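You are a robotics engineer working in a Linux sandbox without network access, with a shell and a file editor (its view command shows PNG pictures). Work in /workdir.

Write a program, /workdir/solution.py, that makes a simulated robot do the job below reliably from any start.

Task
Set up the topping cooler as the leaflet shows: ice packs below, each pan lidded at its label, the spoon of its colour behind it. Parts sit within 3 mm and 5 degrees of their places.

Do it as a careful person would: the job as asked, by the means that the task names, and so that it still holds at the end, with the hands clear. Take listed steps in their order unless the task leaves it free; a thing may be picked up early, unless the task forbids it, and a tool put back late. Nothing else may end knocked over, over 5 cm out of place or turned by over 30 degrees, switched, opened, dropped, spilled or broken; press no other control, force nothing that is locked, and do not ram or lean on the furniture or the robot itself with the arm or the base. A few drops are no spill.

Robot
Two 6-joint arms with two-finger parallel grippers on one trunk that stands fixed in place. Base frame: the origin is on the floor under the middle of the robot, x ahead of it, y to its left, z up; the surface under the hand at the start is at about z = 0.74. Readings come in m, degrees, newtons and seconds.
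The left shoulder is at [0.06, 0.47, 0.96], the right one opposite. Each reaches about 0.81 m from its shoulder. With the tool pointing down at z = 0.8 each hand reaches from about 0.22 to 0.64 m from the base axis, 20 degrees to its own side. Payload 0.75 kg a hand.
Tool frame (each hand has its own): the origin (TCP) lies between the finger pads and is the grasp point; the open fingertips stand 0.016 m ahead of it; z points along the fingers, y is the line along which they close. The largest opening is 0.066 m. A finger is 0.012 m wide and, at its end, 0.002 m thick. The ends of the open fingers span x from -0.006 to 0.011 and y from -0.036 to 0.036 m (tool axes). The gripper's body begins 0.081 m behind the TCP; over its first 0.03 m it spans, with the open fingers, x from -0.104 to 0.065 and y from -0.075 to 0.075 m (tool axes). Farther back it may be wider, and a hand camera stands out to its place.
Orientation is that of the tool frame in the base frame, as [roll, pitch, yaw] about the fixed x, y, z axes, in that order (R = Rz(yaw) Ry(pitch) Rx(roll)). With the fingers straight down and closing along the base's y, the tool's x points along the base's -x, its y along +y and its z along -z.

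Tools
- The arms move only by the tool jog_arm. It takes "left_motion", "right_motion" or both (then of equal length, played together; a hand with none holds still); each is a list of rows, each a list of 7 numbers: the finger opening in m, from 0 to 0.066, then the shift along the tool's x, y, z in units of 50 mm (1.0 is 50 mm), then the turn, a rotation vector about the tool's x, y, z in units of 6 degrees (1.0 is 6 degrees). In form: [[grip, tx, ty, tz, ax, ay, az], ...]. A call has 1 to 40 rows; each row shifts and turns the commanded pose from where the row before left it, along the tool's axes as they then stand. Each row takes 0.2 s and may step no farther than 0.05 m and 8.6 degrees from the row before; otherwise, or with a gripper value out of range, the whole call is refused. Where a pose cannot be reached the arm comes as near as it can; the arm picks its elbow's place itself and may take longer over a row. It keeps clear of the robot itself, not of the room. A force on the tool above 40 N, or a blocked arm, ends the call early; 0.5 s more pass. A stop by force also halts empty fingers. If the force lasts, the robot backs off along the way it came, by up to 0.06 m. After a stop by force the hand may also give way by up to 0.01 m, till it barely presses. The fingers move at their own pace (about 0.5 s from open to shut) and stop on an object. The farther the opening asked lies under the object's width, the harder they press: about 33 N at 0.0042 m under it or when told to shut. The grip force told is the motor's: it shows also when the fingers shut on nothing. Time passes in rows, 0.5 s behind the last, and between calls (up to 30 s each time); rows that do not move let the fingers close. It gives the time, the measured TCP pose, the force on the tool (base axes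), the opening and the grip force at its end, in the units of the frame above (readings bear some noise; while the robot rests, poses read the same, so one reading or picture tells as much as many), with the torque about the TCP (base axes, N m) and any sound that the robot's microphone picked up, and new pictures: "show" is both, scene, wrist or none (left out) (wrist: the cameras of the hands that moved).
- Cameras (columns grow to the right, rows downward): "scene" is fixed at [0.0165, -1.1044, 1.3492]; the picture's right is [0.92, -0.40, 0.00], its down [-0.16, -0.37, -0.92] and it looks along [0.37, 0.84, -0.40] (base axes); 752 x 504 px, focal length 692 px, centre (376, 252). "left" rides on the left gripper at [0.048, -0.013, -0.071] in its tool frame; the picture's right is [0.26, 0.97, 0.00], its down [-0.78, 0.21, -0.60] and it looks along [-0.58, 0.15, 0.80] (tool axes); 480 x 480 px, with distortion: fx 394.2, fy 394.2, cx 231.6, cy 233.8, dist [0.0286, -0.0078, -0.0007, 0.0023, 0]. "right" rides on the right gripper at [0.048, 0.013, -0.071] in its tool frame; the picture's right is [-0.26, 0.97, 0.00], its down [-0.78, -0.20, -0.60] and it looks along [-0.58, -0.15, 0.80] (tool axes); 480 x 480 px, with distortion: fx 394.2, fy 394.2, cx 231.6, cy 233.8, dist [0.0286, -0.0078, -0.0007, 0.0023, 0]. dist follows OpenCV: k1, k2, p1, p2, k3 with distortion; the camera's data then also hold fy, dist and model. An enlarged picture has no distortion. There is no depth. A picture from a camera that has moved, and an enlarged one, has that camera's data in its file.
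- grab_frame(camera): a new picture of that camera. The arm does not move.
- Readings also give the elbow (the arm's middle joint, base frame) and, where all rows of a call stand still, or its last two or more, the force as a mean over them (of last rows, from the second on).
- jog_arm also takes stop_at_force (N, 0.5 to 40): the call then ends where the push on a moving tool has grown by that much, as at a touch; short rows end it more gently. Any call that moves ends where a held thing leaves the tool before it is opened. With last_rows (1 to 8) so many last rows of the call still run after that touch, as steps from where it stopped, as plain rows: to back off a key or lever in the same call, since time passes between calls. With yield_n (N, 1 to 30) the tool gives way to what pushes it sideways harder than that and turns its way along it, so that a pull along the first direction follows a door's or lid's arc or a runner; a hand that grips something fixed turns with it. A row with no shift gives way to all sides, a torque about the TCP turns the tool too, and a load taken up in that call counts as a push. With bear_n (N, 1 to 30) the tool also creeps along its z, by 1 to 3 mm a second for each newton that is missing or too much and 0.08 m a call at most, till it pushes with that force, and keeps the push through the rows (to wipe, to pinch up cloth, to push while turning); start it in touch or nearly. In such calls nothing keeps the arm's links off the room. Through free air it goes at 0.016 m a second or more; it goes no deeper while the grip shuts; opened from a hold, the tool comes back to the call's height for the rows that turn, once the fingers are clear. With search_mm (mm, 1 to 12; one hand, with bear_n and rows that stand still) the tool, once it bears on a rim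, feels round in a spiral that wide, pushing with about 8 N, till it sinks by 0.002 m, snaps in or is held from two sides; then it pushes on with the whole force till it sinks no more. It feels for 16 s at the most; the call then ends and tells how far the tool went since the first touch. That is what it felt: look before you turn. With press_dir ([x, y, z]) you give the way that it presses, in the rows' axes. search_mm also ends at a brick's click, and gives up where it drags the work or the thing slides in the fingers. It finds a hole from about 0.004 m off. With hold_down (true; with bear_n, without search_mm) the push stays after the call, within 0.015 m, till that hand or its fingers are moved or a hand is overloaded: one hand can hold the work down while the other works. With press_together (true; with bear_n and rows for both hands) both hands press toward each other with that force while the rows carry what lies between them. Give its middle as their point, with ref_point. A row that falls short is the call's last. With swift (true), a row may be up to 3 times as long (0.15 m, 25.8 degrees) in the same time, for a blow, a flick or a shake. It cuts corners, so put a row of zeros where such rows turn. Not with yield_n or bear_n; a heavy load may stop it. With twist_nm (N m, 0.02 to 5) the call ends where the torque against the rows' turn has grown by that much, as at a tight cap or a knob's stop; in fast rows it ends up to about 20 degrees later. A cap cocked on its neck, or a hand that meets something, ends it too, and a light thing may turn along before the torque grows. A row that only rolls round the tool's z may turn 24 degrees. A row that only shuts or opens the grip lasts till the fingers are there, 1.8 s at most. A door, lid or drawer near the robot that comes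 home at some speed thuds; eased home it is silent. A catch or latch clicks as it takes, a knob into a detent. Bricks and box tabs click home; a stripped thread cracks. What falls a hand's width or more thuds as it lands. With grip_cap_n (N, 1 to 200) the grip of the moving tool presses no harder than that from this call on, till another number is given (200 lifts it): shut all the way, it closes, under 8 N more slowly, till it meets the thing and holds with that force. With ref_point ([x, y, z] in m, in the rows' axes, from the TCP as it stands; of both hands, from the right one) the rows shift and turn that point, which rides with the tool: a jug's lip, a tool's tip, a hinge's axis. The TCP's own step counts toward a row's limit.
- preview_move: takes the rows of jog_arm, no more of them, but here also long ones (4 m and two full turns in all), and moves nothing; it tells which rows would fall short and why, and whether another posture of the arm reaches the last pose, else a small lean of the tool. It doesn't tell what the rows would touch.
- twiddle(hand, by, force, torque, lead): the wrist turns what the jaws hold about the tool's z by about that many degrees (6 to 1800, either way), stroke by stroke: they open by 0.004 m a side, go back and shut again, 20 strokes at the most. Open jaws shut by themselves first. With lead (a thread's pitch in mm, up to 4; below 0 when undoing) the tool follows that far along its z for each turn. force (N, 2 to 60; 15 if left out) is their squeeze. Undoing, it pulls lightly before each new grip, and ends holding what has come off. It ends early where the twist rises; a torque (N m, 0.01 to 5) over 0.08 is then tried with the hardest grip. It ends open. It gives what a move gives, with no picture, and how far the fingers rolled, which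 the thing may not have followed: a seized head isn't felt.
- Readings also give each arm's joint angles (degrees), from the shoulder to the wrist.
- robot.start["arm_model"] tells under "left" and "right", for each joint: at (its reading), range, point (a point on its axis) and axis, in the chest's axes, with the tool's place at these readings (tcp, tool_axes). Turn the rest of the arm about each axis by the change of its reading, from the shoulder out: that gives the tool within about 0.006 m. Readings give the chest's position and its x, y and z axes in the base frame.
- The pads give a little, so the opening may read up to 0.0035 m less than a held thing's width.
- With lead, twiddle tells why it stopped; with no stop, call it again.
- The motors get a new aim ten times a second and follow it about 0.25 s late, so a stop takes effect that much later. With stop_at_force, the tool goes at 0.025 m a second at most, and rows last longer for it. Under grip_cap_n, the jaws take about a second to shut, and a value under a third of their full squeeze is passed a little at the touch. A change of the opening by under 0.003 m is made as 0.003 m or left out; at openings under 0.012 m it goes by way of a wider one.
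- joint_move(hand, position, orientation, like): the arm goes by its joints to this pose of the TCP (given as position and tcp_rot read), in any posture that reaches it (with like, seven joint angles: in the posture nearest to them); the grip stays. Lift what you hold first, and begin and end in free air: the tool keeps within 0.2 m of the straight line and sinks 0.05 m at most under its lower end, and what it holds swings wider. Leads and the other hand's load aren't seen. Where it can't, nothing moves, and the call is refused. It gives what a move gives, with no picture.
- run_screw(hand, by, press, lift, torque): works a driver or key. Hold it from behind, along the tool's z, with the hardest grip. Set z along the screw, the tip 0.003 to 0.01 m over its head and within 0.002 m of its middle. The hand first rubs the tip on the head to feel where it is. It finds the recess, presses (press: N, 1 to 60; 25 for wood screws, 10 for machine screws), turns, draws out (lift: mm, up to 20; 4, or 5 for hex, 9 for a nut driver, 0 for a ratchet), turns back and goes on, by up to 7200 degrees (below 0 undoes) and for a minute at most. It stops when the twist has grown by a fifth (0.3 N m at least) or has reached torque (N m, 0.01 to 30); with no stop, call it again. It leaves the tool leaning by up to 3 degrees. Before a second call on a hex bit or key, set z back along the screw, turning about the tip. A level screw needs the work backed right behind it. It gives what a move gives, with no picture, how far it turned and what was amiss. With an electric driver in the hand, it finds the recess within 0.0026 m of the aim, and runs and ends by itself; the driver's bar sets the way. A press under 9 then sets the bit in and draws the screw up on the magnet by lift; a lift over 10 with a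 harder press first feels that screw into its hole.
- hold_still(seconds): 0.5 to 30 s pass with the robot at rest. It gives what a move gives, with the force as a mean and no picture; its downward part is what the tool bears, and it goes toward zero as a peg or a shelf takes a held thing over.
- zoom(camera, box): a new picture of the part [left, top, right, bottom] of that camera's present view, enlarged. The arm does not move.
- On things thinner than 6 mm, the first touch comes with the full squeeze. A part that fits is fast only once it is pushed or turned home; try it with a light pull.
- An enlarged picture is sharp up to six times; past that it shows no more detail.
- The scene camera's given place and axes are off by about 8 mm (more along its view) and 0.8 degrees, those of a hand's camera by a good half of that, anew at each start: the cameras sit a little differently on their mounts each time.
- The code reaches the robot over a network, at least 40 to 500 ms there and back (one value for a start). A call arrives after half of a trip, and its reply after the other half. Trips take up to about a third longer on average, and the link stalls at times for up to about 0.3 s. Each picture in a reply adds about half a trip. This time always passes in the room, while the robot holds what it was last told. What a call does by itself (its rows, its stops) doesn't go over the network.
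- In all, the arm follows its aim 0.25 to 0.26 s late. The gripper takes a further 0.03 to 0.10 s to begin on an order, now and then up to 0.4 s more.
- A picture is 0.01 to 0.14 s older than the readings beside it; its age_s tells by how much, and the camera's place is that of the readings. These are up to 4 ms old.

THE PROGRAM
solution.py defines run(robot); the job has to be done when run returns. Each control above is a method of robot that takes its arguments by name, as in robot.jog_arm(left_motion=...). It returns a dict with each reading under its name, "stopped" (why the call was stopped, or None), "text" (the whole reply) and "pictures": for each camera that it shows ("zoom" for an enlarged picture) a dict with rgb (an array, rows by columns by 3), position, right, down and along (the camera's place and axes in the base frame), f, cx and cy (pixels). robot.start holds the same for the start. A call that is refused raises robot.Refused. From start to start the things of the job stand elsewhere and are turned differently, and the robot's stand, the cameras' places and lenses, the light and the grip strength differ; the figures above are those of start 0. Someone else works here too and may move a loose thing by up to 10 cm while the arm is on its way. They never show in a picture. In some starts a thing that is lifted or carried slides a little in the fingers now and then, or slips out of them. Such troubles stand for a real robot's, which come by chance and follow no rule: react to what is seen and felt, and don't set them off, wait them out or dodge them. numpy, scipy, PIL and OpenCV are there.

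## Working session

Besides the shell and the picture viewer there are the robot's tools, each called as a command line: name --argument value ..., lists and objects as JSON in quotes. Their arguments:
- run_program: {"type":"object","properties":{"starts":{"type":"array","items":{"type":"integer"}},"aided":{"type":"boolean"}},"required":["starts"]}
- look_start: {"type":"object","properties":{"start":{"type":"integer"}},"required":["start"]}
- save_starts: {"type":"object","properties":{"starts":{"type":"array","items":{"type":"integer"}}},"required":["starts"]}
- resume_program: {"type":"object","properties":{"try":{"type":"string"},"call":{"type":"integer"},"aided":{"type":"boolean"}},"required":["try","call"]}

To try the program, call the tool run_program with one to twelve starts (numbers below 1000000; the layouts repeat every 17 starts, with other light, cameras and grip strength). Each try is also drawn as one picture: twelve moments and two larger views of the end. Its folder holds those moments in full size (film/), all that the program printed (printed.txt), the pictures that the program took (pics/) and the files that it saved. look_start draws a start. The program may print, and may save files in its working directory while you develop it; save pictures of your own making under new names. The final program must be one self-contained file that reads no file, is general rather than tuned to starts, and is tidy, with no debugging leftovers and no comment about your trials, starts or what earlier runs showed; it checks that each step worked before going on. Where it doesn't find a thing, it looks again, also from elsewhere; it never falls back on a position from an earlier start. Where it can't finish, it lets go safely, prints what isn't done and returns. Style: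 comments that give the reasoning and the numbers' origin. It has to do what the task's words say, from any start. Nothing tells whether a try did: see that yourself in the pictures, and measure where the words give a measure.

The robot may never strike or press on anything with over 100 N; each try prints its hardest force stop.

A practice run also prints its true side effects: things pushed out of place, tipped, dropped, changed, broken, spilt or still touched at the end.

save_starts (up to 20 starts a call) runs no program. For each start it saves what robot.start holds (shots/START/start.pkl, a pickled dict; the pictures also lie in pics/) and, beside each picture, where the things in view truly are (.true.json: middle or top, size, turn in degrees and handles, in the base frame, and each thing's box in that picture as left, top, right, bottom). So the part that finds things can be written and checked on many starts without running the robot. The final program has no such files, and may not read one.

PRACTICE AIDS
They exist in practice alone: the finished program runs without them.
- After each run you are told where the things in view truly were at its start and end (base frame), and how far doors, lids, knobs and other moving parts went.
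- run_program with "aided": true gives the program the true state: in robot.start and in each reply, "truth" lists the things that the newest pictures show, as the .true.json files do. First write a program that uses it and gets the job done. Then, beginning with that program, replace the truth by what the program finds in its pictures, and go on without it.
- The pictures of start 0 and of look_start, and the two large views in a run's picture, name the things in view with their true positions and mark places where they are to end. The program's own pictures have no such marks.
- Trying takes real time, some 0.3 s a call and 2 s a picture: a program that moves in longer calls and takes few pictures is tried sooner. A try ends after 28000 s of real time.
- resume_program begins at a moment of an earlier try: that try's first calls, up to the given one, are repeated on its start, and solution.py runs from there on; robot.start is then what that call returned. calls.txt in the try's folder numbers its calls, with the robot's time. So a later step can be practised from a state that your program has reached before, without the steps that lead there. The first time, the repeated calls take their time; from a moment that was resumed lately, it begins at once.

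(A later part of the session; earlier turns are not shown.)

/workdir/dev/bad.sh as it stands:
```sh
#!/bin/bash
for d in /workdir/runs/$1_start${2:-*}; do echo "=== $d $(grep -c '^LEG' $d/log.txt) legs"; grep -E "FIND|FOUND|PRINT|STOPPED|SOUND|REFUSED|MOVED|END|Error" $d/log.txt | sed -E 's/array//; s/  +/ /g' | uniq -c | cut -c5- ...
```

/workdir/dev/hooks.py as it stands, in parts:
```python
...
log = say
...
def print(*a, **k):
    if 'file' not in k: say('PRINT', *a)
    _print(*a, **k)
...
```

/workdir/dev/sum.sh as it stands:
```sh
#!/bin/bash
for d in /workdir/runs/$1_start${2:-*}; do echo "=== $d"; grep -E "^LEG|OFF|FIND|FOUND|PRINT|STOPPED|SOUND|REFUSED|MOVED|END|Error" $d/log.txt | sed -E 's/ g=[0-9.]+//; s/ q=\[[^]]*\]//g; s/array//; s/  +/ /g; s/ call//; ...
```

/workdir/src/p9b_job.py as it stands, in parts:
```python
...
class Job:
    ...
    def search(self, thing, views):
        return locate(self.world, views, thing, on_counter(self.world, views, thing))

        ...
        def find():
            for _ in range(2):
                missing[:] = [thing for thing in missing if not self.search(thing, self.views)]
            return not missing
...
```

run_program --starts '[36,38,40,42,43,46]' --aided true

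```text
start 36: the program ran to its end; ended at 484 s after 212 calls; force stops 0; side effects: none; picture: runs/035_start36/film.png
truly, at the start (base frame, m): ice pack middle [0.425, 0.281, 0.75], turned -107.0 degrees; ice pack middle [0.537, 0.322, 0.75], turned -119.0 degrees; pan frame middle [0.772, 0.393, 0.746], turned -6.0 degrees; strawberry pan middle [0.51, -0.355, 0.77], turned -89.0 degrees; topping lid middle [0.582, -0.131, 0.753], turned -116.0 degrees; red topping spoon middle [0.413, 0.44, 0.81], turned -86.0 degrees; blueberry pan middle [0.379, -0.051, 0.77], turned -88.0 degrees; topping lid middle [0.716, -0.238, 0.753], turned -88.0 degrees; blue topping spoon middle [0.458, 0.443, 0.81], turned -86.0 degrees; chocolate chip pan middle [0.406, -0.177, 0.77], turned -117.0 degrees; topping lid middle [0.652, -0.35, 0.753], turned -118.0 degrees; brown topping spoon middle [0.368, 0.436, 0.81], turned -86.0 degrees; topping cooler middle [0.544, 0.07, 0.776], turned -90.0 degrees
truly, at the end (base frame, m): ice pack middle [0.527, 0.004, 0.762], turned 99.0 degrees; ice pack middle [0.522, 0.135, 0.786], turned -171.0 degrees; pan frame middle [0.772, 0.393, 0.746], turned -6.0 degrees; strawberry pan middle [0.51, -0.355, 0.77], turned -89.0 degrees; topping lid middle [0.582, -0.131, 0.753], turned -116.0 degrees; red topping spoon middle [0.413, 0.44, 0.81], turned -86.0 degrees; blueberry pan middle [0.379, -0.051, 0.77], turned -88.0 degrees; topping lid middle [0.716, -0.238, 0.753], turned -88.0 degrees; blue topping spoon middle [0.458, 0.443, 0.81], turned -86.0 degrees; chocolate chip pan middle [0.406, -0.177, 0.77], turned -117.0 degrees; topping lid middle [0.652, -0.35, 0.753], turned -118.0 degrees; brown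 topping spoon middle [0.368, 0.436, 0.81], turned -86.0 degrees; spoon drying stand middle [0.409, 0.439, 0.765], turned -86.0 degrees
the ice pack has slipped out of the fingers; trying again
Giving up: no hand can take the ice pack
Not done, as they are not in their places: ice pack, frame, brown pan, blue pan, red pan, lid, lid, lid, brown spoon, blue spoon, red spoon

start 38: the program ran to its end; ended at 3173 s after 1572 calls; force stops 2, the hardest at 41 N; side effects: none; picture: runs/035_start38/film.png
truly, at the start (base frame, m): ice pack middle [0.35, 0.244, 0.75], turned -14.0 degrees; ice pack middle [0.54, 0.345, 0.75], turned -68.0 degrees; pan frame middle [0.717, 0.484, 0.746], turned 98.0 degrees; strawberry pan middle [0.471, -0.262, 0.77], turned -87.0 degrees; topping lid middle [0.64, -0.085, 0.753], turned -90.0 degrees; red topping spoon middle [0.429, 0.478, 0.81], turned -103.0 degrees; blueberry pan middle [0.376, -0.073, 0.77], turned -112.0 degrees; topping lid middle [0.64, -0.176, 0.753], turned -87.0 degrees; blue topping spoon middle [0.473, 0.467, 0.81], turned -103.0 degrees; chocolate chip pan middle [0.512, -0.144, 0.77], turned -92.0 degrees; topping lid middle [0.7, -0.295, 0.753], turned -56.0 degrees; brown topping spoon middle [0.385, 0.488, 0.81], turned -103.0 degrees; topping cooler middle [0.544, 0.12, 0.776], turned -90.0 degrees
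truly, at the end (base frame, m): pan frame middle [0.53, 0.119, 0.804], turned 90.0 degrees; strawberry pan middle [0.53, 0.198, 0.806], turned -90.0 degrees; topping lid middle [0.53, 0.04, 0.843], turned -90.0 degrees; red topping spoon middle [0.427, 0.478, 0.81], turned -103.0 degrees; blueberry pan middle [0.53, 0.12, 0.806], turned 90.0 degrees; topping lid middle [0.53, 0.12, 0.843], turned -90.0 degrees; blue topping spoon middle [0.238, 0.231, 0.745], turned -170.0 degrees; chocolate chip pan middle [0.53, 0.04, 0.806], turned -90.0 degrees; topping lid middle [0.531, 0.198, 0.843], turned 90.0 degrees; brown topping spoon middle [0.622, 0.04, 0.821], turned -90.0 degrees; spoon drying stand middle [0.423, 0.479, 0.765], turned -103.0 degrees
the brown pan has slipped out of the fingers; trying again
the brown pan is not where it was; trying again
the brown pan is not where it was; trying again
the brown pan is not where it was; trying again
the brown pan is not where it was; trying again
the brown pan is not where it was; trying again
the brown pan is not where it was; trying again
the brown pan is not where it was; trying again
the brown pan is not where it was; trying again
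the right arm was stopped (stopped in row 3 (right hand): the force on the tool passed its limit at 41 N (the readings are from after the stop); the commanded pose is now the measured one); trying again
something is in the way of the right hand; trying again
something is in the way of the left hand; trying again
something is in the way of the left hand; trying again
something is in the way of the right hand; trying again
something is in the way of the left hand; trying again
something is in the way of the right hand; trying again
the right arm was stopped (stopped in row 2 (right hand): the force on the tool passed its limit at 40 N (the readings are from after the stop); the commanded pose is now the measured one); trying again
the brown pan is not where it was; trying again
something is in the way of the right hand; trying again
the brown pan is not where it was; trying again
the brown pan is not where it was; trying again
something is in the way of the right hand; trying again
something is in the way of the left hand; trying again
the brown pan is not where it was; trying again
the brown pan is not where it was; trying again
something is in the way of the left hand; trying again
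the brown pan is not where it was; trying again
the blue pan is not where it was; trying again
the lid has slipped out of the fingers; trying again
the blue spoon has slipped out of the fingers; trying again
Giving up: no hand can take the blue spoon
Not done, as they are not in their places: blue spoon, red spoon

start 40: the program ran to its end; ended at 4904 s after 2036 calls; force stops 0; side effects: none; picture: runs/035_start40/film.png
truly, at the start (base frame, m): ice pack middle [0.477, 0.283, 0.75], turned -92.0 degrees; ice pack middle [0.552, 0.251, 0.75], turned -90.0 degrees; pan frame middle [0.767, 0.318, 0.746], turned -166.0 degrees; strawberry pan middle [0.434, -0.382, 0.77], turned -67.0 degrees; topping lid middle [0.586, -0.181, 0.753], turned -104.0 degrees; red topping spoon middle [0.495, 0.428, 0.81], turned -92.0 degrees; blueberry pan middle [0.395, -0.176, 0.77], turned -88.0 degrees; topping lid middle [0.623, -0.293, 0.753], turned -87.0 degrees; blue topping spoon middle [0.54, 0.426, 0.81], turned -92.0 degrees; chocolate chip pan middle [0.426, -0.268, 0.77], turned -79.0 degrees; topping lid middle [0.7, -0.4, 0.753], turned -95.0 degrees; brown topping spoon middle [0.45, 0.429, 0.81], turned -92.0 degrees; spoon drying stand middle [0.491, 0.428, 0.765], turned -92.0 degrees
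truly, at the end (base frame, m): pan frame middle [0.51, 0.036, 0.804], turned -91.0 degrees; strawberry pan middle [0.51, 0.115, 0.806], turned -91.0 degrees; topping lid middle [0.453, -0.191, 0.754], turned 76.0 degrees; red topping spoon middle [0.495, 0.428, 0.81], turned -92.0 degrees; blueberry pan middle [0.51, 0.036, 0.806], turned 89.0 degrees; topping lid middle [0.623, -0.293, 0.753], turned -87.0 degrees; blue topping spoon middle [0.54, 0.426, 0.81], turned -92.0 degrees; chocolate chip pan middle [0.509, -0.043, 0.806], turned 90.0 degrees; topping lid middle [0.7, -0.4, 0.753], turned -95.0 degrees; brown topping spoon middle [0.45, 0.429, 0.81], turned -92.0 degrees; spoon drying stand middle [0.491, 0.428, 0.765], turned -92.0 degrees
something is in the way of the right hand; trying again
something is in the way of the right hand; trying again
the red pan has slipped out of the fingers; trying again
the lid has slipped out of the fingers; trying again
the lid is not where it was; trying again
the lid is not where it was; trying again
the lid was missed by the fingers; trying again
the lid was missed by the fingers; trying again
the lid was missed by the fingers; trying again
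the lid was missed by the fingers; trying again
the lid is not where it was; trying again
the lid was missed by the fingers; trying again
the lid was missed by the fingers; trying again
the lid was missed by the fingers; trying again
the lid was missed by the fingers; trying again
the lid was missed by the fingers; trying again
the lid was missed by the fingers; trying again
the lid was missed by the fingers; trying again
the lid was missed by the fingers; trying again
the lid was missed by the fingers; trying again
the lid was missed by the fingers; trying again
the lid was missed by the fingers; trying again
the lid was missed by the fingers; trying again
the lid was missed by the fingers; trying again
the lid was missed by the fingers; trying again
the lid was missed by the fingers; trying again
the lid was missed by the fingers; trying again
the lid was missed by the fingers; trying again
the lid was missed by the fingers; trying again
the lid was missed by the fingers; trying again
the lid was missed by the fingers; trying again
the right arm was stopped (row 11 (row 11: the arm can't take that pose from this posture; short by 0.012 m and 4.0 degrees)); trying again
the lid was missed by the fingers; trying again
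the lid was missed by the fingers; trying again
the lid was missed by the fingers; trying again
the lid was missed by the fingers; trying again
the lid was missed by the fingers; trying again
the lid was missed by the fingers; trying again
the lid was missed by the fingers; trying again
the lid was missed by the fingers; trying again
the lid was missed by the fingers; trying again
the lid was missed by the fingers; trying again
Giving up: the lid could not be seated
Not done, as they are not in their places: lid, lid, lid, brown spoon, blue spoon, red spoon

start 42: the program ran to its end; ended at 2790 s after 1385 calls; force stops 3, the hardest at 46 N; side effects: none; picture: runs/035_start42/film.png
truly, at the start (base frame, m): ice pack middle [0.358, 0.291, 0.75], turned -68.0 degrees; ice pack middle [0.526, 0.28, 0.75], turned -75.0 degrees; pan frame middle [0.724, 0.402, 0.746], turned -3.0 degrees; strawberry pan middle [0.493, -0.377, 0.77], turned -30.0 degrees; red topping spoon middle [0.479, 0.442, 0.81], turned -76.0 degrees; blueberry pan middle [0.506, -0.137, 0.77], turned -71.0 degrees; topping lid middle [0.645, -0.222, 0.753], turned -89.0 degrees; blue topping spoon middle [0.523, 0.453, 0.81], turned -76.0 degrees; chocolate chip pan middle [0.473, -0.247, 0.77], turned -71.0 degrees; topping lid middle [0.634, -0.358, 0.753], turned -69.0 degrees; brown topping spoon middle [0.436, 0.431, 0.81], turned -76.0 degrees; topping cooler middle [0.544, 0.07, 0.776], turned -90.0 degrees; black waffle grid middle [0.52, -0.65, 0.749], turned -90.0 degrees
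truly, at the end (base frame, m): pan frame middle [0.512, 0.056, 0.804], turned -90.0 degrees; strawberry pan middle [0.512, 0.134, 0.806], turned -90.0 degrees; topping lid middle [0.512, 0.054, 0.843], turned -89.0 degrees; red topping spoon middle [0.576, 0.369, 0.807], turned -91.0 degrees; blueberry pan middle [0.513, 0.055, 0.806], turned 90.0 degrees; topping lid middle [0.513, 0.135, 0.843], turned -89.0 degrees; blue topping spoon middle [0.615, 0.368, 0.808], turned -87.0 degrees; chocolate chip pan middle [0.512, -0.024, 0.806], turned 91.0 degrees; topping lid middle [0.512, -0.024, 0.843], turned -89.0 degrees; brown topping spoon middle [0.525, 0.37, 0.808], turned -93.0 degrees
the frame is not where it was; trying again
the frame has slipped out of the fingers; trying again
no clear way for the left arm; trying again
the red pan has slipped out of the fingers; trying again
the lid has slipped out of the fingers; trying again
the lid is not where it was; trying again
the lid is not where it was; trying again
the lid is not where it was; trying again
the lid is not where it was; trying again
the lid is not where it was; trying again
the lid is not where it was; trying again
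the brown spoon is not where it was; trying again
the left arm was stopped (stopped in row 6 (left hand): the force on the tool passed its limit at 46 N (the readings are from after the stop); the commanded pose is now the measured one); trying again
the brown spoon is not where it was; trying again
the left arm was stopped (stopped in row 5 (left hand): the force on the tool passed its limit at 41 N (the readings are from after the stop); the commanded pose is now the measured one); trying again
the brown spoon is not where it was; trying again
the left arm was stopped (stopped in row 2 (left hand): the force on the tool passed its limit at 40 N (the readings are from after the stop); the commanded pose is now the measured one); trying again
the brown spoon is not where it was; trying again
the stand is not where it was; trying again
the brown spoon is not where it was; trying again
Giving up: there is no place to set down the brown spoon
Not done, as they are not in their places: brown spoon, blue spoon, red spoon

start 43: the program ran to its end; ended at 2314 s after 1285 calls; force stops 1, the hardest at 40 N; side effects: none; picture: runs/035_start43/film.png
truly, at the start (base frame, m): ice pack middle [0.389, 0.155, 0.75], turned -96.0 degrees; ice pack middle [0.561, 0.294, 0.75], turned -143.0 degrees; pan frame middle [0.753, 0.326, 0.746], turned -94.0 degrees; strawberry pan middle [0.461, -0.413, 0.77], turned -103.0 degrees; topping lid middle [0.617, -0.183, 0.753], turned 91.0 degrees; red topping spoon middle [0.484, 0.405, 0.81], turned -83.0 degrees; blueberry pan middle [0.475, -0.185, 0.77], turned -67.0 degrees; topping lid middle [0.654, -0.268, 0.753], turned -90.0 degrees; blue topping spoon middle [0.528, 0.41, 0.81], turned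 -83.0 degrees; chocolate chip pan middle [0.487, -0.299, 0.77], turned -98.0 degrees; topping lid middle [0.766, -0.365, 0.753], turned -77.0 degrees; brown topping spoon middle [0.439, 0.399, 0.81], turned -83.0 degrees; topping cooler middle [0.544, 0.02, 0.776], turned -90.0 degrees
truly, at the end (base frame, m): pan frame middle [0.509, 0.036, 0.804], turned -91.0 degrees; strawberry pan middle [0.511, 0.116, 0.806], turned -91.0 degrees; topping lid middle [0.508, -0.043, 0.843], turned 89.0 degrees; red topping spoon middle [0.632, 0.131, 0.745], turned -2.0 degrees; blueberry pan middle [0.509, 0.037, 0.806], turned 90.0 degrees; topping lid middle [0.51, 0.037, 0.843], turned -90.0 degrees; blue topping spoon middle [0.602, 0.036, 0.821], turned -90.0 degrees; chocolate chip pan middle [0.507, -0.044, 0.806], turned -91.0 degrees; topping lid middle [0.511, 0.117, 0.843], turned -91.0 degrees; brown topping spoon middle [0.601, -0.045, 0.821], turned -90.0 degrees; spoon drying stand middle [0.479, 0.405, 0.765], turned -83.0 degrees
the right arm was stopped (stopped in row 1 (right hand): the force on the tool passed its limit at 40 N (the readings are from after the stop); the commanded pose is now the measured one); trying again
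the lid is not where it was; trying again
the lid has slipped out of the fingers; trying again
the red spoon has slipped out of the fingers; trying again
Giving up: no hand can take the red spoon
Not done, as they are not in their places: red spoon

start 46: the program ran to its end; ended at 2312 s after 952 calls; force stops 0; side effects: none; picture: runs/035_start46/film.png
truly, at the start (base frame, m): ice pack middle [0.388, 0.263, 0.75], turned -68.0 degrees; ice pack middle [0.498, 0.347, 0.75], turned -76.0 degrees; pan frame middle [0.764, 0.446, 0.746], turned 76.0 degrees; strawberry pan middle [0.424, -0.28, 0.77], turned -115.0 degrees; topping lid middle [0.618, -0.069, 0.753], turned 88.0 degrees; red topping spoon middle [0.453, 0.514, 0.81], turned -69.0 degrees; blueberry pan middle [0.402, -0.082, 0.77], turned -111.0 degrees; topping lid middle [0.633, -0.159, 0.753], turned -100.0 degrees; blue topping spoon middle [0.495, 0.53, 0.81], turned -69.0 degrees; chocolate chip pan middle [0.495, -0.177, 0.77], turned -90.0 degrees; topping lid middle [0.746, -0.284, 0.753], turned -120.0 degrees; brown topping spoon middle [0.411, 0.498, 0.81], turned -69.0 degrees; topping cooler middle [0.544, 0.12, 0.776], turned -90.0 degrees
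truly, at the end (base frame, m): 
the ice pack is not where it was; trying again
the frame has slipped out of the fingers; trying again
the blue pan has slipped out of the fingers; trying again
the blue pan is not where it was; trying again
the blue pan is not where it was; trying again
the blue pan is not where it was; trying again
the blue pan is not where it was; trying again
the blue pan is not where it was; trying again
the blue pan is not where it was; trying again
the blue pan cannot be found; trying again
the blue pan cannot be found; trying again
the blue pan cannot be found; trying again
Giving up: the blue pan cannot be found
Not done, as they are not in their places: blue pan, red pan, lid, lid, lid, brown spoon, blue spoon, red spoon
```

```bash
cd /workdir && for s in 36 43 46; do dev/bad.sh 035 $s 210 22; done
```

```text
=== /workdir/runs/035_start36 7 legs
  1 MOVED force fetch ice pack True 1
  1 MOVED inject ice pack 16
  1 PRINT the ice pack has slipped out of the fingers; trying again
  1 FIND 165 ice pack [0.513 0.143 0.844]
  1 FOUND 212 ice pack [0.526 0.136 0.782] 35 [0.505 0.627 0.593] cooler [([0.527, 0.004, 0.762], 99.0, 0), ([0.522, 0.135, 0.786], -171.0, 28)] 150s
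  1 PRINT Giving up: no hand can take the ice pack
  1 PRINT Not done, as they are not in their places: ice pack, frame, brown pan, blue pan, red pan, lid, lid, lid, brown spoon, blue spoon, red spoon
  1 END 212 482.3 706.6312425136566
=== /workdir/runs/035_start43 38 legs
  1 MOVED force fetch ice pack True 4
  1 MOVED force fetch frame True 1
  1 MOVED force fetch brown pan True 1
  1 MOVED force fetch lid True 0
  1 STOPPED 693 time_s: 1214.7
  1 PRINT the right arm was stopped (stopped in row 1 (right hand): the force on the tool passed its limit at 40 N (the readings are from after the stop); the commanded pose is now the measured one); trying
  1 PRINT the lid is not where it was; trying again
  1 FIND 819 lid [ 0.506 -0.042 0.83 ]
  1 FOUND 844 lid [ 0.506 -0.043 0.843] -1 [ 0.001 -0.005 1. ] cooler [([0.507, -0.044, 0.843], 89.0, 0), ([0.654, -0.268, 0.753], -90.0, 0), ([0.766, -0.365, 0.753], -77.0, 0)] 84s
  1 MOVED inject lid 18
  1 SOUND 1000 heard: thud
  1 PRINT the lid has slipped out of the fingers; trying again
  1 FIND 1002 lid [ 0.639 -0.229 0.891]
  1 FOUND 1027 lid [ 0.65 -0.235 0.752] -170 [ 0.021 -0.005 1. ] None [([0.508, -0.043, 0.843], 89.0, 0), ([0.51, 0.037, 0.843], -90.0, 0), ([0.646, -0.237, 0.753], -80.0, 0)] 87s
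  1 MOVED inject red spoon 19
  1 PRINT the red spoon has slipped out of the fingers; trying again
  1 FIND 1261 red spoon [0.591 0.133 0.853]
  1 FOUND 1285 red spoon [0.631 0.132 0.745] 88 [ 1. 0. -0.] None [([0.632, 0.131, 0.745], -2.0, 90)] 59s
  1 PRINT Giving up: no hand can take the red spoon
  1 PRINT Not done, as they are not in their places: red spoon
  1 END 1285 2312.2 3405.662579059601
=== /workdir/runs/035_start46 18 legs
  1 MOVED force fetch ice pack True 4
  1 PRINT the ice pack is not where it was; trying again
  1 FIND 53 ice pack [0.395 0.263 0.739]
  1 FOUND 76 ice pack [0.408 0.335 0.751] -69 [ 0. -0. 1.] None [([0.401, 0.333, 0.75], -69.0, 0), ([0.498, 0.347, 0.75], -76.0, 0)] 74s
  1 MOVED force fetch frame True 1
  1 STOPPED 187 time_s: 405.1
  1 PRINT the frame has slipped out of the fingers; trying again
  1 FIND 190 frame [0.722 0.466 0.882]
  1 FOUND 214 frame [0.725 0.47 0.748] 77 [ 0.004 -0.003 1. ] None [([0.717, 0.471, 0.746], 77.0, 0)] 77s
  1 MOVED force fetch brown pan True 0
  1 MOVED inject blue pan 12
  1 PRINT the blue pan has slipped out of the fingers; trying again
  1 FIND 372 blue pan [0.465 0.007 0.881]
  1 FOUND 419 blue pan [0.391 0.057 0.788] -1 [-0.612 -0.624 -0.487] None [([0.402, -0.081, 0.797], -111.0, 1)] 140s
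  1 PRINT the blue pan is not where it was; trying again
  1 FIND 422 blue pan [0.367 0.069 0.803]
  1 FOUND 469 blue pan [0.392 0.058 0.789] -3 [-0.624 -0.621 -0.475] None [([0.402, -0.081, 0.797], -111.0, 1)] 142s
  1 PRINT the blue pan is not where it was; trying again
  1 FIND 473 blue pan [0.368 0.071 0.803]
  1 FOUND 521 blue pan [0.391 0.057 0.791] 1 [-0.605 -0.608 -0.514] None [([0.402, -0.081, 0.797], -111.0, 1)] 144s
  1 PRINT the blue pan is not where it was; trying again
  1 FIND 524 blue pan [0.368 0.068 0.806]
```

```bash
cd /workdir && grep -E "LEG drag|force fetch" runs/035_start*/log.txt | grep -v cooler | sed -E 's/runs.035_start//; s/log.txt://; s/ q=\[[^]]*\]//g; s/\{.*//; s/  +/ /g' | cut -c1-170 | head -80
```

```text
36/LEG dragged True 77 [0.533 0.057 0.74 ] 8.105980689045385 [([0.534, 0.061, 0.776], -81.0, 0), ([0.831, 0.03, 0.873], -90.0, 0)]
36/MOVED force fetch ice pack True 1
36/LEG dragged True 96 [0.377 0.282 0.74 ] 73.73435584929862 [([0.376, 0.281, 0.75], -105.0, 0), ([0.537, 0.322, 0.75], -119.0, 0)]
38/MOVED force fetch ice pack True 3
38/LEG dragged True 66 [0.308 0.218 0.74 ] -13.11602470690419 [([0.308, 0.219, 0.75], -13.0, 0), ([0.54, 0.345, 0.75], -68.0, 0)]
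38/MOVED force fetch frame True 1
38/LEG dragged True 169 [0.689 0.441 0.74 ] -81.69310838810888 [([0.689, 0.444, 0.746], 98.0, 0)]
38/MOVED force fetch brown pan True 1
38/LEG dragged True 224 [ 0.47 -0.17 0.74] -1.9970377863829472 [([0.471, -0.169, 0.77], -90.0, 0)]
38/MOVED force fetch lid True 0
38/LEG dragged True 1210 [ 0.596 -0.115 0.74 ] 0.08071659896995624 [([0.599, -0.114, 0.753], -89.0, 0), ([0.64, -0.176, 0.753], -87.0, 0), ([0.7, -0.295, 0.753], -56.0, 0
40/LEG dragged True 70 [0.524 0.038 0.74 ] -0.035137904932129815 [([0.524, 0.037, 0.776], -91.0, 0), ([0.818, -0.042, 0.873], -90.0, 0)]
40/MOVED force fetch ice pack True 1
40/LEG dragged True 91 [0.45 0.328 0.74 ] -91.99098194808091 [([0.453, 0.327, 0.75], -93.0, 0), ([0.552, 0.251, 0.75], -90.0, 0)]
40/MOVED force fetch frame True 1
40/LEG dragged True 221 [0.739 0.361 0.74 ] 14.053128686706792 [([0.741, 0.359, 0.746], -166.0, 0)]
40/MOVED force fetch brown pan True 0
40/LEG dragged True 314 [ 0.381 -0.266 0.74 ] 10.848967656825351 [([0.377, -0.268, 0.77], -79.0, 0)]
40/MOVED force fetch lid True 0
40/LEG dragged True 611 [ 0.539 -0.177 0.74 ] -12.949067256094517 [([0.538, -0.18, 0.753], -104.0, 0), ([0.623, -0.293, 0.753], -87.0, 0), ([0.7, -0.4, 0.753], -95.0, 0)]
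42/LEG dragged True 70 [0.531 0.056 0.74 ] 0.24829181567140693 [([0.527, 0.053, 0.776], -90.0, 0), ([0.814, -0.013, 0.873], -90.0, 0)]
42/MOVED force fetch ice pack True 3
42/LEG dragged True 92 [0.41 0.294 0.74 ] -68.06987117808953 [([0.406, 0.293, 0.75], -67.0, 0), ([0.526, 0.28, 0.75], -75.0, 0)]
42/MOVED force fetch frame True 1
42/MOVED force fetch brown pan True 0
42/LEG dragged True 287 [ 0.429 -0.243 0.74 ] 18.439110500412614 [([0.426, -0.247, 0.77], -71.0, 0)]
42/MOVED force fetch lid True 1
42/LEG dragged True 736 [ 0.636 -0.406 0.74 ] 21.523826211579312 [([0.64, -0.133, 0.753], -86.0, 0), ([0.645, -0.222, 0.753], -89.0, 0), ([0.635, -0.407, 0.753], -68.0, 0
43/LEG dragged True 67 [0.524 0.038 0.74 ] -0.4990004492915859 [([0.524, 0.037, 0.776], -91.0, 0), ([0.826, -0.048, 0.873], -91.0, 0)]
43/MOVED force fetch ice pack True 4
43/LEG dragged True 86 [0.348 0.133 0.74 ] 84.19322876114958 [([0.349, 0.131, 0.75], -96.0, 0), ([0.561, 0.294, 0.75], -143.0, 0)]
43/MOVED force fetch frame True 1
43/LEG dragged True 218 [0.702 0.328 0.74 ] 85.67759807798144 [([0.701, 0.327, 0.746], -93.0, 0)]
43/MOVED force fetch brown pan True 1
43/LEG dragged True 277 [ 0.509 -0.339 0.74 ] -8.053321578921828 [([0.509, -0.342, 0.77], -98.0, 0)]
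43/MOVED force fetch lid True 0
43/LEG dragged True 577 [ 0.568 -0.183 0.74 ] 1.0758425990034874 [([0.57, -0.185, 0.753], 92.0, 0), ([0.654, -0.268, 0.753], -90.0, 0), ([0.766, -0.365, 0.753], -77.0, 0)
46/MOVED force fetch ice pack True 4
46/MOVED force fetch frame True 1
46/LEG dragged True 173 [0.726 0.468 0.74 ] 75.64511746561716 [([0.718, 0.466, 0.746], 77.0, 0)]
46/MOVED force fetch brown pan True 0
46/LEG dragged True 278 [ 0.524 -0.22 0.74 ] 0.04638384664901654 [([0.521, -0.22, 0.77], -90.0, 0)]
```

```bash
cd /workdir && python - <<'EOF'
import glob,re
for f in sorted(glob.glob('runs/0[12][0-9]_start*/log.txt')+glob.glob('runs/03[0-9]_start*/log.txt')):
    L=open(f).read().split('\n'); last=None; inj=False
    for i,l in enumerate(L):
        if l.startswith('LEG call'): last=l; inj=False
        if l.startswith('MOVED inject') or l.startswith('MOVED drop'): inj=True
        if 'slipped' in l and l.startswith('PRINT') and not inj:
            fl=next((x for x in L[i:i+8] if x.startswith('FIND')),'')
            fo=next((x for x in L[i:i+400] if x.startswith('FOUND')),'')
            at=re.search(r'at \[([^\]]*)\]',last or '')
            print(f[5:-8], l[10:22], '| took', at and re.sub(' +',' ',at.group(1)), '| lost', re.sub(' +',' ',fl[fl.find('['):]), '| found', re.sub(' +',' ',fo[fo.find('['):])[:52])
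EOF
ls -d runs/0[12][0-9]_start* runs/03[0-9]_start* | wc -l
```

```text
023_start2 frame has sl | took 0.775 0.39 0.74  | lost  | found 
023_start7 ice pack has | took 0.301 0. 0.739 | lost  | found 
023_start7 lid has slip | took  0.586 -0.468 0.739 | lost  | found 
024_start5 frame has sl | took 0.35 0.119 0.74  | lost [0.348 0.121 0.768] | found [0.349 0.123 0.746] -91 [ 0. -0.001 1. ] None [([0.3
024_start9 red pan has  | took  0.3 -0.001 0.74  | lost [ 0.302 -0.001 0.773] | found [0.307 0.001 0.77 ] 2 [0.001 0.001 1. ] None [([0.3,
025_start13 brown pan ha | took  0.499 -0.22 0.741 | lost [ 0.499 -0.22 0.772] | found [ 0.497 -0.209 0.77 ] -7 [0.002 0.001 1. ] None [([0
025_start5 frame has sl | took 0.767 0.425 0.74  | lost [0.353 0.124 0.85 ] | found [0.389 0.143 0.745] 84 [ 0. -0. 1.] None [([0.377, 0
025_start5 red pan has  | took  0.505 -0.319 0.74  | lost [ 0.455 -0.234 0.768] | found [ 0.486 -0.277 0.77 ] -9 [0.001 0. 1. ] None [([0.48
025_start7 brown pan ha | took  0.559 -0.361 0.741 | lost [ 0.553 -0.367 0.842] | found [ 0.555 -0.365 0.77 ] 12 [-0.002 0. 1. ] None [([0.5
026_start16 red pan has  | took  0.393 -0.457 0.741 | lost [ 0.391 -0.455 0.772] | found [ 0.401 -0.464 0.77 ] 62 [ 0. -0. 1.] None [([0.401,
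026_start5 red pan has  | took  0.505 -0.318 0.74  | lost [0.3 0.002 0.759] | found [0.298 0.028 0.77 ] -5 [-0.001 -0. 1. ] None [([0.28
026_start5 red pan has  | took 0.298 0.028 0.74  | lost [0.329 0.05 0.881] | found [0.29 0.028 0.77 ] -6 [-0.001 0. 1. ] None [([0.281,
027_start26 ice pack has | took 0.392 0.156 0.74  | lost [0.391 0.156 0.771] | found [0.392 0.156 0.75 ] 84 [-0. 0. 1.] None [([0.391, 0.
034_start27 lid has slip | took  0.577 -0.223 0.739 | lost [ 0.575 -0.223 0.769] | found [ 0.574 -0.223 0.753] -3 [-0.002 0. 1. ] None [([0.5
035_start38 lid has slip | took  0.639 -0.176 0.74  | lost [ 0.3 -0. 0.822] | found [0.298 0.001 0.752] -88 [-0. 0. 1.] None [([0.53, 0.
035_start46 frame has sl | took 0.723 0.466 0.742 | lost [0.722 0.466 0.882] | found [0.725 0.47 0.748] 77 [ 0.004 -0.003 1. ] None [([0.
66
```

```bash
cd /workdir && for s in 38 40 42; do dev/bad.sh 035 $s 200 200 | grep -vE "trying again|force fetch" | head -16; done
```

```text
=== /workdir/runs/035_start38 59 legs
  1 MOVED inject brown pan 11
  1 FIND 240 brown pan [ 0.392 -0.061 0.822]
  1 FOUND 265 brown pan [ 0.381 -0.069 0.825] -139 [-0.458 0.847 -0.271] None [([0.375, -0.074, 0.815], -112.0, 0)] 66s
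  1 FIND 268 brown pan [ 0.392 -0.042 0.833]
  1 FOUND 292 brown pan [ 0.392 -0.071 0.817] -122 [-0.813 0.512 -0.278] None [([0.375, -0.074, 0.815], -112.0, 0)] 65s
  1 FIND 296 brown pan [ 0.403 -0.044 0.826]
  1 FOUND 320 brown pan [ 0.392 -0.07 0.817] -122 [-0.812 0.511 -0.282] None [([0.375, -0.074, 0.815], -112.0, 0)] 65s
  1 FIND 325 brown pan [ 0.403 -0.043 0.825]
  1 FOUND 350 brown pan [ 0.395 -0.071 0.817] -121 [-0.833 0.478 -0.28 ] None [([0.375, -0.074, 0.815], -112.0, 0)] 65s
  1 FIND 355 brown pan [ 0.406 -0.045 0.825]
  1 FOUND 380 brown pan [ 0.395 -0.072 0.817] -122 [-0.819 0.501 -0.279] None [([0.375, -0.074, 0.815], -112.0, 0)] 71s
  1 FIND 384 brown pan [ 0.406 -0.045 0.826]
  1 FOUND 408 brown pan [ 0.396 -0.072 0.818] -122 [-0.828 0.487 -0.278] None [([0.375, -0.074, 0.815], -112.0, 0)] 64s
  1 FIND 412 brown pan [ 0.407 -0.046 0.827]
  1 FOUND 436 brown pan [ 0.379 -0.067 0.823] 119 [ 0.207 0.939 -0.275] None [([0.375, -0.074, 0.815], -112.0, 0)] 66s
=== /workdir/runs/035_start40 59 legs
  1 MOVED inject red pan 16
  1 FIND 500 red pan [ 0.329 -0.091 0.768]
  1 FOUND 525 red pan [ 0.338 -0.115 0.77 ] 2 [-0. -0.001 1. ] None [([0.339, -0.115, 0.77], -89.0, 0)] 77s
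  1 MOVED inject lid 15
  1 FIND 630 lid [ 0.461 -0.093 0.855]
  1 FOUND 655 lid [ 0.45 -0.195 0.757] -13 [0. 0. 1.] None [([0.445, -0.199, 0.753], 77.0, 180), ([0.623, -0.293, 0.753], -87.0, 0), ([0.7, -0.4, 0.753], -95.0, 0)] 87s
  1 FIND 660 lid [ 0.447 -0.197 0.742]
  1 FOUND 685 lid [ 0.445 -0.198 0.765] -13 [-0.023 -0.066 0.998] None [([0.445, -0.199, 0.753], 77.0, 180), ([0.623, -0.293, 0.753], -87.0, 0), ([0.7, -0.4, 0.753], -95.0, 0)] 85s
  1 FIND 695 lid [ 0.445 -0.197 0.751]
  1 FOUND 720 lid [ 0.445 -0.198 0.763] -13 [-0.023 -0.009 1. ] None [([0.445, -0.199, 0.753], 77.0, 180), ([0.623, -0.293, 0.753], -87.0, 0), ([0.7, -0.4, 0.753], -95.0, 0)] 81s
  1 FIND 731 lid [ 0.445 -0.198 0.75 ]
  1 FOUND 756 lid [ 0.445 -0.197 0.763] -13 [-0.024 -0.006 1. ] None [([0.445, -0.199, 0.753], 77.0, 180), ([0.623, -0.293, 0.753], -87.0, 0), ([0.7, -0.4, 0.753], -95.0, 0)] 78s
  1 FIND 767 lid [ 0.445 -0.198 0.75 ]
  1 FOUND 792 lid [ 0.445 -0.198 0.763] -13 [-0.022 -0.005 1. ] None [([0.445, -0.199, 0.753], 77.0, 180), ([0.623, -0.293, 0.753], -87.0, 0), ([0.7, -0.4, 0.753], -95.0, 0)] 75s
  1 FIND 803 lid [ 0.445 -0.198 0.75 ]
=== /workdir/runs/035_start42 48 legs
  1 FIND 161 frame [0.726 0.407 0.741]
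  1 FOUND 185 frame [0.713 0.355 0.746] -3 [ 0.004 -0.001 1. ] None [([0.71, 0.352, 0.746], -3.0, 0)] 74s
  1 MOVED inject frame 29
  1 FIND 202 frame [0.457 0.359 0.942]
  1 FOUND 226 frame [0.477 0.367 0.782] 53 [0.173 0.218 0.96 ] None [([0.473, 0.364, 0.781], 51.0, 16)] 79s
  1 MOVED inject red pan 27
  1 FIND 659 red pan [0.516 0.138 0.839]
  1 FOUND 683 red pan [0.516 0.14 0.808] 0 [ 0.003 -0.003 1. ] cooler [([0.514, 0.137, 0.806], -90.0, 0)] 68s
  1 MOVED inject lid 20
  1 SOUND 799 heard: thud
  1 FIND 801 lid [ 0.549 -0.217 0.895]
  1 FOUND 826 lid [ 0.55 -0.22 0.757] 124 [ 0.082 -0.171 0.982] None [([0.546, -0.224, 0.757], -147.0, 11), ([0.645, -0.222, 0.753], -89.0, 0), ([0.512, -0.023, 0.843], -89.0, 0)] 78s
  1 FIND 829 lid [ 0.552 -0.218 0.744]
  1 FOUND 854 lid [ 0.551 -0.22 0.757] 124 [ 0.055 -0.184 0.981] None [([0.546, -0.224, 0.757], -147.0, 11), ([0.645, -0.222, 0.753], -89.0, 0), ([0.512, -0.023, 0.843], -89.0, 0)] 79s
  1 FIND 871 lid [ 0.551 -0.219 0.745]
```

```bash
cd /workdir && n=$(grep -n "STOPPED 693" runs/035_start43/log.txt | cut -d: -f1) && sed -n "$((n-52)),$((n+3))p" runs/035_start43/log.txt | sed -E 's/  +/ /g' | cut -c1-175
```

```text
 see lid True r131:0.72 s84:0.23 s83:0.62 r130:0.40 r131:0.72 s84:0.20 s83:0.70 r136:0.28 r131:0.72 s84:0.20 s83:0.68 r137:0.29 [-0.1 0.2 -0.3 0.1 0.1 0. ]
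 settle 645 [3.6 2.4 1.3] [-0.1 0.2 -0. -0.1 0.1 -0.3]
 settle 647 [6.2 2.2 0.6] [ 0. 0.3 -0.2 -0.1 0.3 -0.3]
 settle 649 [6.2 1.7 0.9] [ 0.1 0.3 -0.5 -0.1 0.4 -0.4]
 picture 650 right
 picture 651 scene
 see cooler True s436:0.63 r24:0.79 r24:0.83 s436:0.64 s436:0.63 r24:0.82 r24:0.82 s436:0.63 s436:0.62 r25:0.71 r23:0.83 s436:0.63 [ 0.1 0.3 -0.1 0. -0. 0. ]
 see lid True r136:0.74 s66:0.24 s64:0.23 r136:0.74 r136:0.74 s66:0.25 s63:0.77 r136:0.50 r136:0.74 s66:0.26 s63:0.74 r136:0.50 [-2.4 0.5 2. -0. 0.5 0.3]
 settle 654 [3.8 1.7 1.9 3.2] [ 0.1 0.3 -0.1 -0.1 0. -0.4]
 picture 657 right
 see lid True r91:0.75 [ 3.6 0.2 1.6 0.2 -1.1 0.1]
leg call 657 t=1171 lid right g=0.0 at [ 0.505 -0.045 0.857] c=0.0 tilt=31F q=[ 52 44 60 -29 61 -116] -> seat [ 0.508 -0.04 0.83 ] c=0.4 tilt=30F q=[ 52 47 60 -29 58 -115] (0s
 picture 659 right
 picture 660 scene
 see cooler True s378:0.66 r31:0.81 r31:0.81 s377:0.66 s378:0.66 r38:0.63 r67:0.40 s380:0.66 s378:0.65 r33:0.71 r68:0.43 s380:0.64 [ 0. -0. 0. 0. -0. -0.]
 see blue pan False r57:0.28 [0. 0. 0. 0. 0. 0.]
 see lid True r91:0.74 s73:0.22 s73:0.54 r92:0.67 r91:0.74 s73:0.51 s74:0.54 r91:0.74 r91:0.74 s73:0.51 s72:0.52 r91:0.74 [-0.4 0. 0.3 0.1 0.5 -0. ]
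 settle 661 [7.4 1.2] [-0.2 0.4 -0.4 -0.2 -0. -0.4]
 settle 662 [4.2 1.2] [-0.2 0.4 -0.4 -0.2 -0. -0.4]
 picture 663 right
 picture 664 scene
 see cooler True s410:0.63 r63:0.42 r33:0.80 s411:0.63 s410:0.63 r67:0.56 r67:0.56 s411:0.63 s410:0.63 r64:0.56 r66:0.55 s408:0.62 [ 0. 0.1 -0.1 -0. 0. -0. ]
 see frame True r31:0.68 [ 0. 0.1 -0. 0. -0. -0. ]
 see blue pan False r81:0.15 [0. 0. 0. 0. 0. 0.]
 see lid True r91:0.77 s74:0.47 s74:0.60 r92:0.66 r91:0.77 s73:0.56 s74:0.59 r91:0.77 r91:0.77 s73:0.58 s74:0.59 r91:0.77 [ 0.3 0. -0.2 0. -0.5 0. ]
 settle 666 [1.7 2.1 1.1] [-0.2 0.4 -0.4 -0.1 0.2 -0.4]
 settle 669 [3.1 4.2 4.7 4.7] [-0.2 0.7 -0.1 0. 0.4 -0.5]
 settle 671 [4.7 4. 4. ] [-0.3 0.9 0.1 0.2 0.4 -0.5]
 settle 676 [4. 4. 3.7 3.6 3.5 3.5] [-0.3 1.3 0.4 0.5 0.6 -0.6]
 picture 677 right
 picture 678 scene
 see cooler True s410:0.64 r66:0.44 r34:0.79 s411:0.64 s410:0.64 r77:0.55 r77:0.55 s409:0.64 s408:0.63 r76:0.54 r66:0.47 s407:0.63 [ 0.1 -0. 0. -0. 0. 0. ]
 see frame True r32:0.70 [ 0.3 0. -0. 0. -0. 0. ]
 see blue pan False r79:0.12 [0. 0. 0. 0. 0. 0.]
 see lid True r86:0.77 s74:0.39 s74:0.45 r86:0.70 r86:0.77 s74:0.60 s75:0.64 r86:0.77 r86:0.77 s74:0.62 s75:0.64 r86:0.77 [-0.1 0.3 0.2 0.8 0.2 0.2]
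 settle 678 [2.9] [-0.3 1.3 0.4 0.5 0.6 -0.6]
 settle 683 [2.9 4.2 4.1 4.1 3.9 3.9] [-0.5 1.7 0.9 0.5 0.5 -0.8]
 picture 684 right
 picture 685 scene
 see cooler True s410:0.64 r36:0.82 r66:0.48 s408:0.64 s410:0.64 r64:0.47 r65:0.49 s412:0.64 s409:0.63 r46:0.83 r65:0.51 s408:0.63 [-0. -0.2 0.1 0. 0. 0. ]
 see frame True r31:0.51 [-0.1 0.2 -0. 0. -0. 0. ]
 see blue pan False r83:0.12 [0. 0. 0. 0. 0. 0.]
 see lid True r87:0.76 s74:0.58 s74:0.58 r87:0.76 r86:0.76 s75:0.61 s74:0.59 r87:0.76 r86:0.76 s74:0.61 s74:0.56 r87:0.76 [-0.1 0.2 -0. 0.4 0.3 0.2]
 settle 685 [2.6] [-0.5 1.7 0.9 0.5 0.5 -0.8]
 settle 690 [2.6 2.7 2.8 3. 2.9 2.9] [-0.7 2.1 1.2 0.5 0.1 -0.6]
 picture 691 right
 picture 692 scene
 see cooler True s411:0.64 r65:0.48 r65:0.48 s411:0.63 s411:0.64 r66:0.47 r65:0.48 s411:0.64 s410:0.62 r64:0.48 r66:0.49 s410:0.62 [-0. -0.2 0. -0. 0. 0. ]
 see frame True r32:0.62 [-0. 0.2 -0. 0. -0. 0. ]
 see blue pan False r80:0.12 [0. 0. 0. 0. 0. 0.]
 see lid True r87:0.74 s74:0.55 s74:0.56 r87:0.74 r87:0.74 s75:0.62 s75:0.59 r86:0.74 r85:0.74 s75:0.61 s76:0.61 r86:0.74 [-0.1 0.2 0.1 0.3 0.3 0.1]
 settle 692 [2.] [-0.7 2.1 1.2 0.5 0.1 -0.6]
STOPPED 693 time_s: 1214.7
left_position: [0.299, 0.4362, 1.1528]
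left_tcp_rot: [-177.1, 9.4, -179.9]
left_contact_force: [-0.7, 0.6, -0.4]
```

```bash
cd /workdir && dev/sum.sh 035 43 150 | sed -n '20,60p'
```

```text
 OFF right brown pan [2. 2.1 0.1] 0.1 TRUE (([2.3, 1.8, 0. ]), 0.0, 0)
LEG 330 t=616 brown pan right at [ 0.51 -0.039] c=0.4 30F -> seat [ 0.508 -0.041] c=0.4 30F (1s)
 OFF right brown pan [1.2 2.1 0. ] 0.1 TRUE (([1.3, 1.8, 0. ]), 0.0, 0)
LEG 379 t=693 brown pan right at [ 0.509 -0.039] c=0.7 40F -> seat [ 0.508 -0.041] c=0.7 40F (1s)
 OFF right brown pan [-1. -1.3 0.4] 0.3 TRUE (([-0.6, -1.3, 0. ]), 0.0, 0)
LEG 432 t=773 blue pan right at [ 0.478 -0.183] c=0.3 10F -> spot [0.3 0.] c=0.3 10F (0s)
LEG 452 t=810 blue pan left at [ 0.301 -0.001] c=0.4 20F -> seat [0.509 0.038] c=0.6 20F (1s)
 OFF left blue pan [ 0.3 -0.2 0.1] 0.3 TRUE (([ 0. , -0.2, 0. ]), 1.0, 0)
LEG 498 t=892 red pan right at [ 0.464 -0.413] c=0.3 10F -> spot [0.3 0.] c=0.3 10F (1s)
LEG 518 t=933 red pan left at [ 0.299 -0.001] c=0.3 10F -> seat [0.51 0.117] c=0.3 10F (1s)
 OFF left red pan [0.1 0.4 0. ] 0.0 TRUE (([-0.4, -0.2, 0. ]), 0.0, 0)
MOVED force fetch lid True 0
LEG drag 557 lid [ 0.619 -0.182] [ 0.569 -0.182] 1 right c=0.4 10F {'name': 'topping cooler', 'centre': [0.524, 0.037,], 'size': [0.262, 0.18, 0.072],
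LEG dragged True 577 [ 0.568 -0.183] 1.0758425990034874 [([0.57, -0.185,], 92.0, 0), ([0.654, -0.268,], -90.0, 0), ([0.766, -0.365,], -77.0, 0)]
LEG 578 t=1047 lid right at [ 0.569 -0.183] c=0.3 20F -> seat [ 0.507 -0.041 0.831] c=0.6 20F (1s)
 OFF right lid [-1.4 -1.8 -0.2] 1.0 TRUE (([-1.6, -2.3, 0. ]), 0.0, 0)
LEG 622 t=1114 lid right at [ 0.506 -0.043 0.831] c=0.4 30F -> seat [ 0.507 -0.042 0.831] c=0.4 30F (1s)
LEG 636 t=1145 lid right at [ 0.505 -0.05 0.829] c=0.4 29F -> seat [ 0.507 -0.041 0.83 ] c=0.4 30F (1s)
STOPPED 693 time_s: 1214.7
PRINT the right arm was stopped (stopped in row 1 (right hand): the force on the tool passed its limit at 40 N (the readings are from after the stop);
LEG 696 t=1219 lid right at [ 0.507 -0.04 0.836] c=0.7 40F -> seat [ 0.508 -0.04 0.83 ] c=0.7 40F (2s)
LEG 700 t=1223 lid right at [ 0.51 -0.031 0.834] c=0.8 40F -> seat [ 0.507 -0.041 0.831] c=0.7 40F (1s)
 OFF right lid [-2.4 -0.9 -0.5] 0.5 TRUE (([-2.6, -1.3, 0. ]), 0.0, 0)
LEG 755 t=1299 lid right at [ 0.505 -0.042 0.83 ] c=0.9 30F -> seat [ 0.507 -0.042 0.831] c=0.9 30F (1s)
 OFF right lid [-1.8 -2. -0.2] 0.2 TRUE (([-1.6, -2.3, 0. ]), 0.0, 0)
LEG 808 t=1379 lid right at [ 0.506 -0.043 0.83 ] c=1.0 20F -> seat [ 0.507 -0.042 0.83 ] c=0.9 20F (1s)
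PRINT the lid is not where it was; trying again
FIND 819 lid [ 0.506 -0.042 0.83 ]
FOUND 844 lid [ 0.506 -0.043 0.843] -1 [ 0.001 -0.005 1. ] cooler [([0.507, -0.044, 0.843], 89.0, 0), ([0.654, -0.268,], -90.0, 0), ([0.766, -0.365,],
LEG 844 t=1465 lid right at [ 0.506 -0.043 0.83 ] c=1.2 50F -> seat [ 0.507 -0.042 0.831] c=1.2 50F (1s)
 OFF right lid [-0.9 -1.1 -0.4] 0.8 TRUE (([-0.6, -1.3, 0. ]), 0.0, 0)
LEG 883 t=1549 lid right at [ 0.657 -0.267] c=1.0 40F -> seat [0.509 0.038 0.83 ] c=2.9 40F (1s)
 OFF right lid [-0.9 -2.8 -0.2] 0.4 TRUE (([-0.9, -3.3, 0. ]), 0.0, 0)
LEG 935 t=1634 lid left at [0.508 0.035 0.83 ] c=0.4 30F -> seat [0.509 0.038 0.83 ] c=0.4 30F (1s)
 OFF left lid [ 0.1 -0.1 -0.6] 0.3 TRUE (([ 0. , -0.2, 0. ]), 1.0, 0)
LEG 977 t=1706 lid right at [ 0.77 -0.364] c=2.5 40 -> spot [0.35 0.06] c=2.2 40 (2s)
MOVED inject lid 18
SOUND 1000 heard: thud
PRINT the lid has slipped out of the fingers; trying again
FIND 1002 lid [ 0.639 -0.229 0.891]
FOUND 1027 lid [ 0.65 -0.235] -170 [ 0.021 -0.005 1. ] None [([0.508, -0.043, 0.843], 89.0, 0), ([0.51, 0.037, 0.843], -90.0, 0), ([0.646, -0.237,], -
```

```bash
cd /workdir && cat dev/t48.py; grep -A0 "LOCATE" runs/035_start38/log.txt | grep "brown pan" | sed -n 2,3p | cut -c1-420; grep "LOCATE ice" runs/035_start36/log.txt | tail -2 | cut -c1-420; grep "LOCATE blue pan" runs/035_start46/log.txt | sed -n 2,3p | cut -c1-420; ls runs/035_start46/pics | sed -n 1,3p; ls runs/035_start46/ov | awk '$1>"0372" && $1<"0425"' | tr '\n' ' '
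```

```text
from lib import *
run,s=int(sys.argv[1]),int(sys.argv[2]);st,cs=calls(run,s,False);ims=[]
for n in map(int,sys.argv[3:]):
    J=state(run,s,f'pic{n:04d}');W=J.world;name,kw,r=cs[n-1]
    p=dict(next(iter(r['pictures'].values())));p['rgb']=cv2.imdecode(p['rgb'],-1);v=View(p,kw['camera'],W.readings())
    items=[(t.shape,inv(W.camera(v.camera,v.readings))@t.pose(),W.visibility(v,t),(255,0,255) if t.in_hand() else (0,255,0)) for t in W.things if t.kind!='leaflet']
    v.image=255*(np.clip(v.image,0,255)/255)**.7
    im=overlay(v,items,2)
    if v.camera=='scene': im=im[:960,272:1232]
    im=cv2.resize(im,(720,720),interpolation=cv2.INTER_AREA);cv2.putText(im,str(n),(5,20),0,.6,(255,255,0),2);ims.append(im)
save(ims,'m0.png',2)
  LOCATE brown pan True [ 0.392 -0.042  0.833] [[0.4, -0.05], [0.37, -0.15], [0.4, -0.05], [0.37, -0.15], [0.4, -0.05], [0.37, -0.15], [0.39, -0.04], [0.35, -0.14]] r69:0.38 r18:0.46 r15:0.20 r58:0.15 r36:0.18 r30:0.07 r60:0.38 r18:0.56 r12:0.23 r82:0.25 r43:0.30 r47:0.19 r71:0.46 r20:0.49 r23:0.30 r56:0.12 r58:0.15 r94:0.07 r66:0.30 r30:0.65 r28:0.36 r87:0.24 r56:0.38 r81:0.22
  LOCATE brown pan True [ 0.403 -0.044  0.826] [[0.39, -0.04], [0.4, -0.05], [0.37, -0.15], [0.4, -0.05], [0.37, -0.15], [0.41, -0.05], [0.37, -0.15], [0.4, -0.05], [0.37, -0.15]] r74:0.42 r21:0.57 r24:0.20 r50:0.39 r20:0.57 r30:0.26 r88:0.26 r54:0.18 r52:0.23 r50:0.50 r19:0.63 r12:0.11 r79:0.28 r41:0.24 r42:0.23 r59:0.34 r19:0.60 r25:0.23 r81:0.26 r43:0.30 r47:0.22 r71:0.31 r21:0.59 r29:0.21
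  LOCATE ice pack False [0. 0. 0.] [[0.71, -0.24], [0.58, -0.13], [0.41, -0.17], [0.65, -0.35], [0.53, 0.12], [0.53, 0.14], [0.53, 0.13], [0.53, 0.14], [0.53, 0.13], [0.53, 0.15], [0.53, 0.14], [0.54, 0.12]] r14:0.05 r18:0.03 r16:0.05 r18:0.03 r17:0.00 r21:0.12 r22:0.00 r14:0.04 r18:0.00 r21:0.17 r15:0.02 r21:0.00 l27:0.49 l25:0.46 l36:0.44 r28:0.22 l26:0.04 l26:0.05 r32:0.10 l28:0.07 l25:0.46 l35:0.38 r34:0.33 l25:0
  LOCATE ice pack True [0.528 0.144 0.776] [[0.71, -0.24], [0.58, -0.13], [0.53, 0.14], [0.53, 0.14], [0.53, 0.14], [0.53, 0.15], [0.53, 0.13]] r14:0.03 r13:0.17 r13:0.00 r22:0.01 l28:0.40 l35:0.36 r38:0.41 l36:0.32 l31:0.40 l27:0.15 l39:0.29 r39:0.36 l37:0.26 l32:0.44 l29:0.54 l38:0.30 r40:0.40 l30:0.33 l38:0.29 l25:0.14 l27:0.37 r32:0.39 l30:0.36 l26:0.24
  LOCATE blue pan False [0. 0. 0.] [[0.43, -0.28], [0.53, 0.17], [0.53, 0.17], [0.54, 0.16], [0.52, 0.17]] r34:0.83 r43:0.83 r84:0.80 r50:0.81 r50:0.81 r43:0.83 r29:0.83 l49:0.25 l41:0.27 l58:0.23 r22:0.43 l44:0.16 l38:0.20 r26:0.27 l48:0.26 l42:0.30 l55:0.23 r48:0.20 l41:0.24 l36:0.17 r28:0.36 l36:0.35 l41:0.29 l57:0.22
  LOCATE blue pan True [0.367 0.069 0.803] [[0.43, -0.28], [0.37, 0.07], [0.46, 0.01], [0.37, 0.06], [0.46, 0.01], [0.46, 0.01], [0.46, 0.01]] r12:0.79 r56:0.79 r62:0.83 r51:0.82 r56:0.80 r52:0.77 r12:0.79 r44:0.47 r58:0.34 r43:0.44 r64:0.12 r56:0.36 r33:0.28
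000_left.json
000_left.png
000_right.json
0375.jpg 0377.jpg 0379.jpg 0381.jpg 0383.jpg 0386.jpg 0388.jpg 0390.jpg 0392.jpg 0394.jpg 0396.jpg 0398.jpg 0400.jpg 0402.jpg 0404.jpg 0406.jpg 0409.jpg 0411.jpg 0413.jpg 0415.jpg 0417.jpg 0419.jpg 0422.jpg 
```

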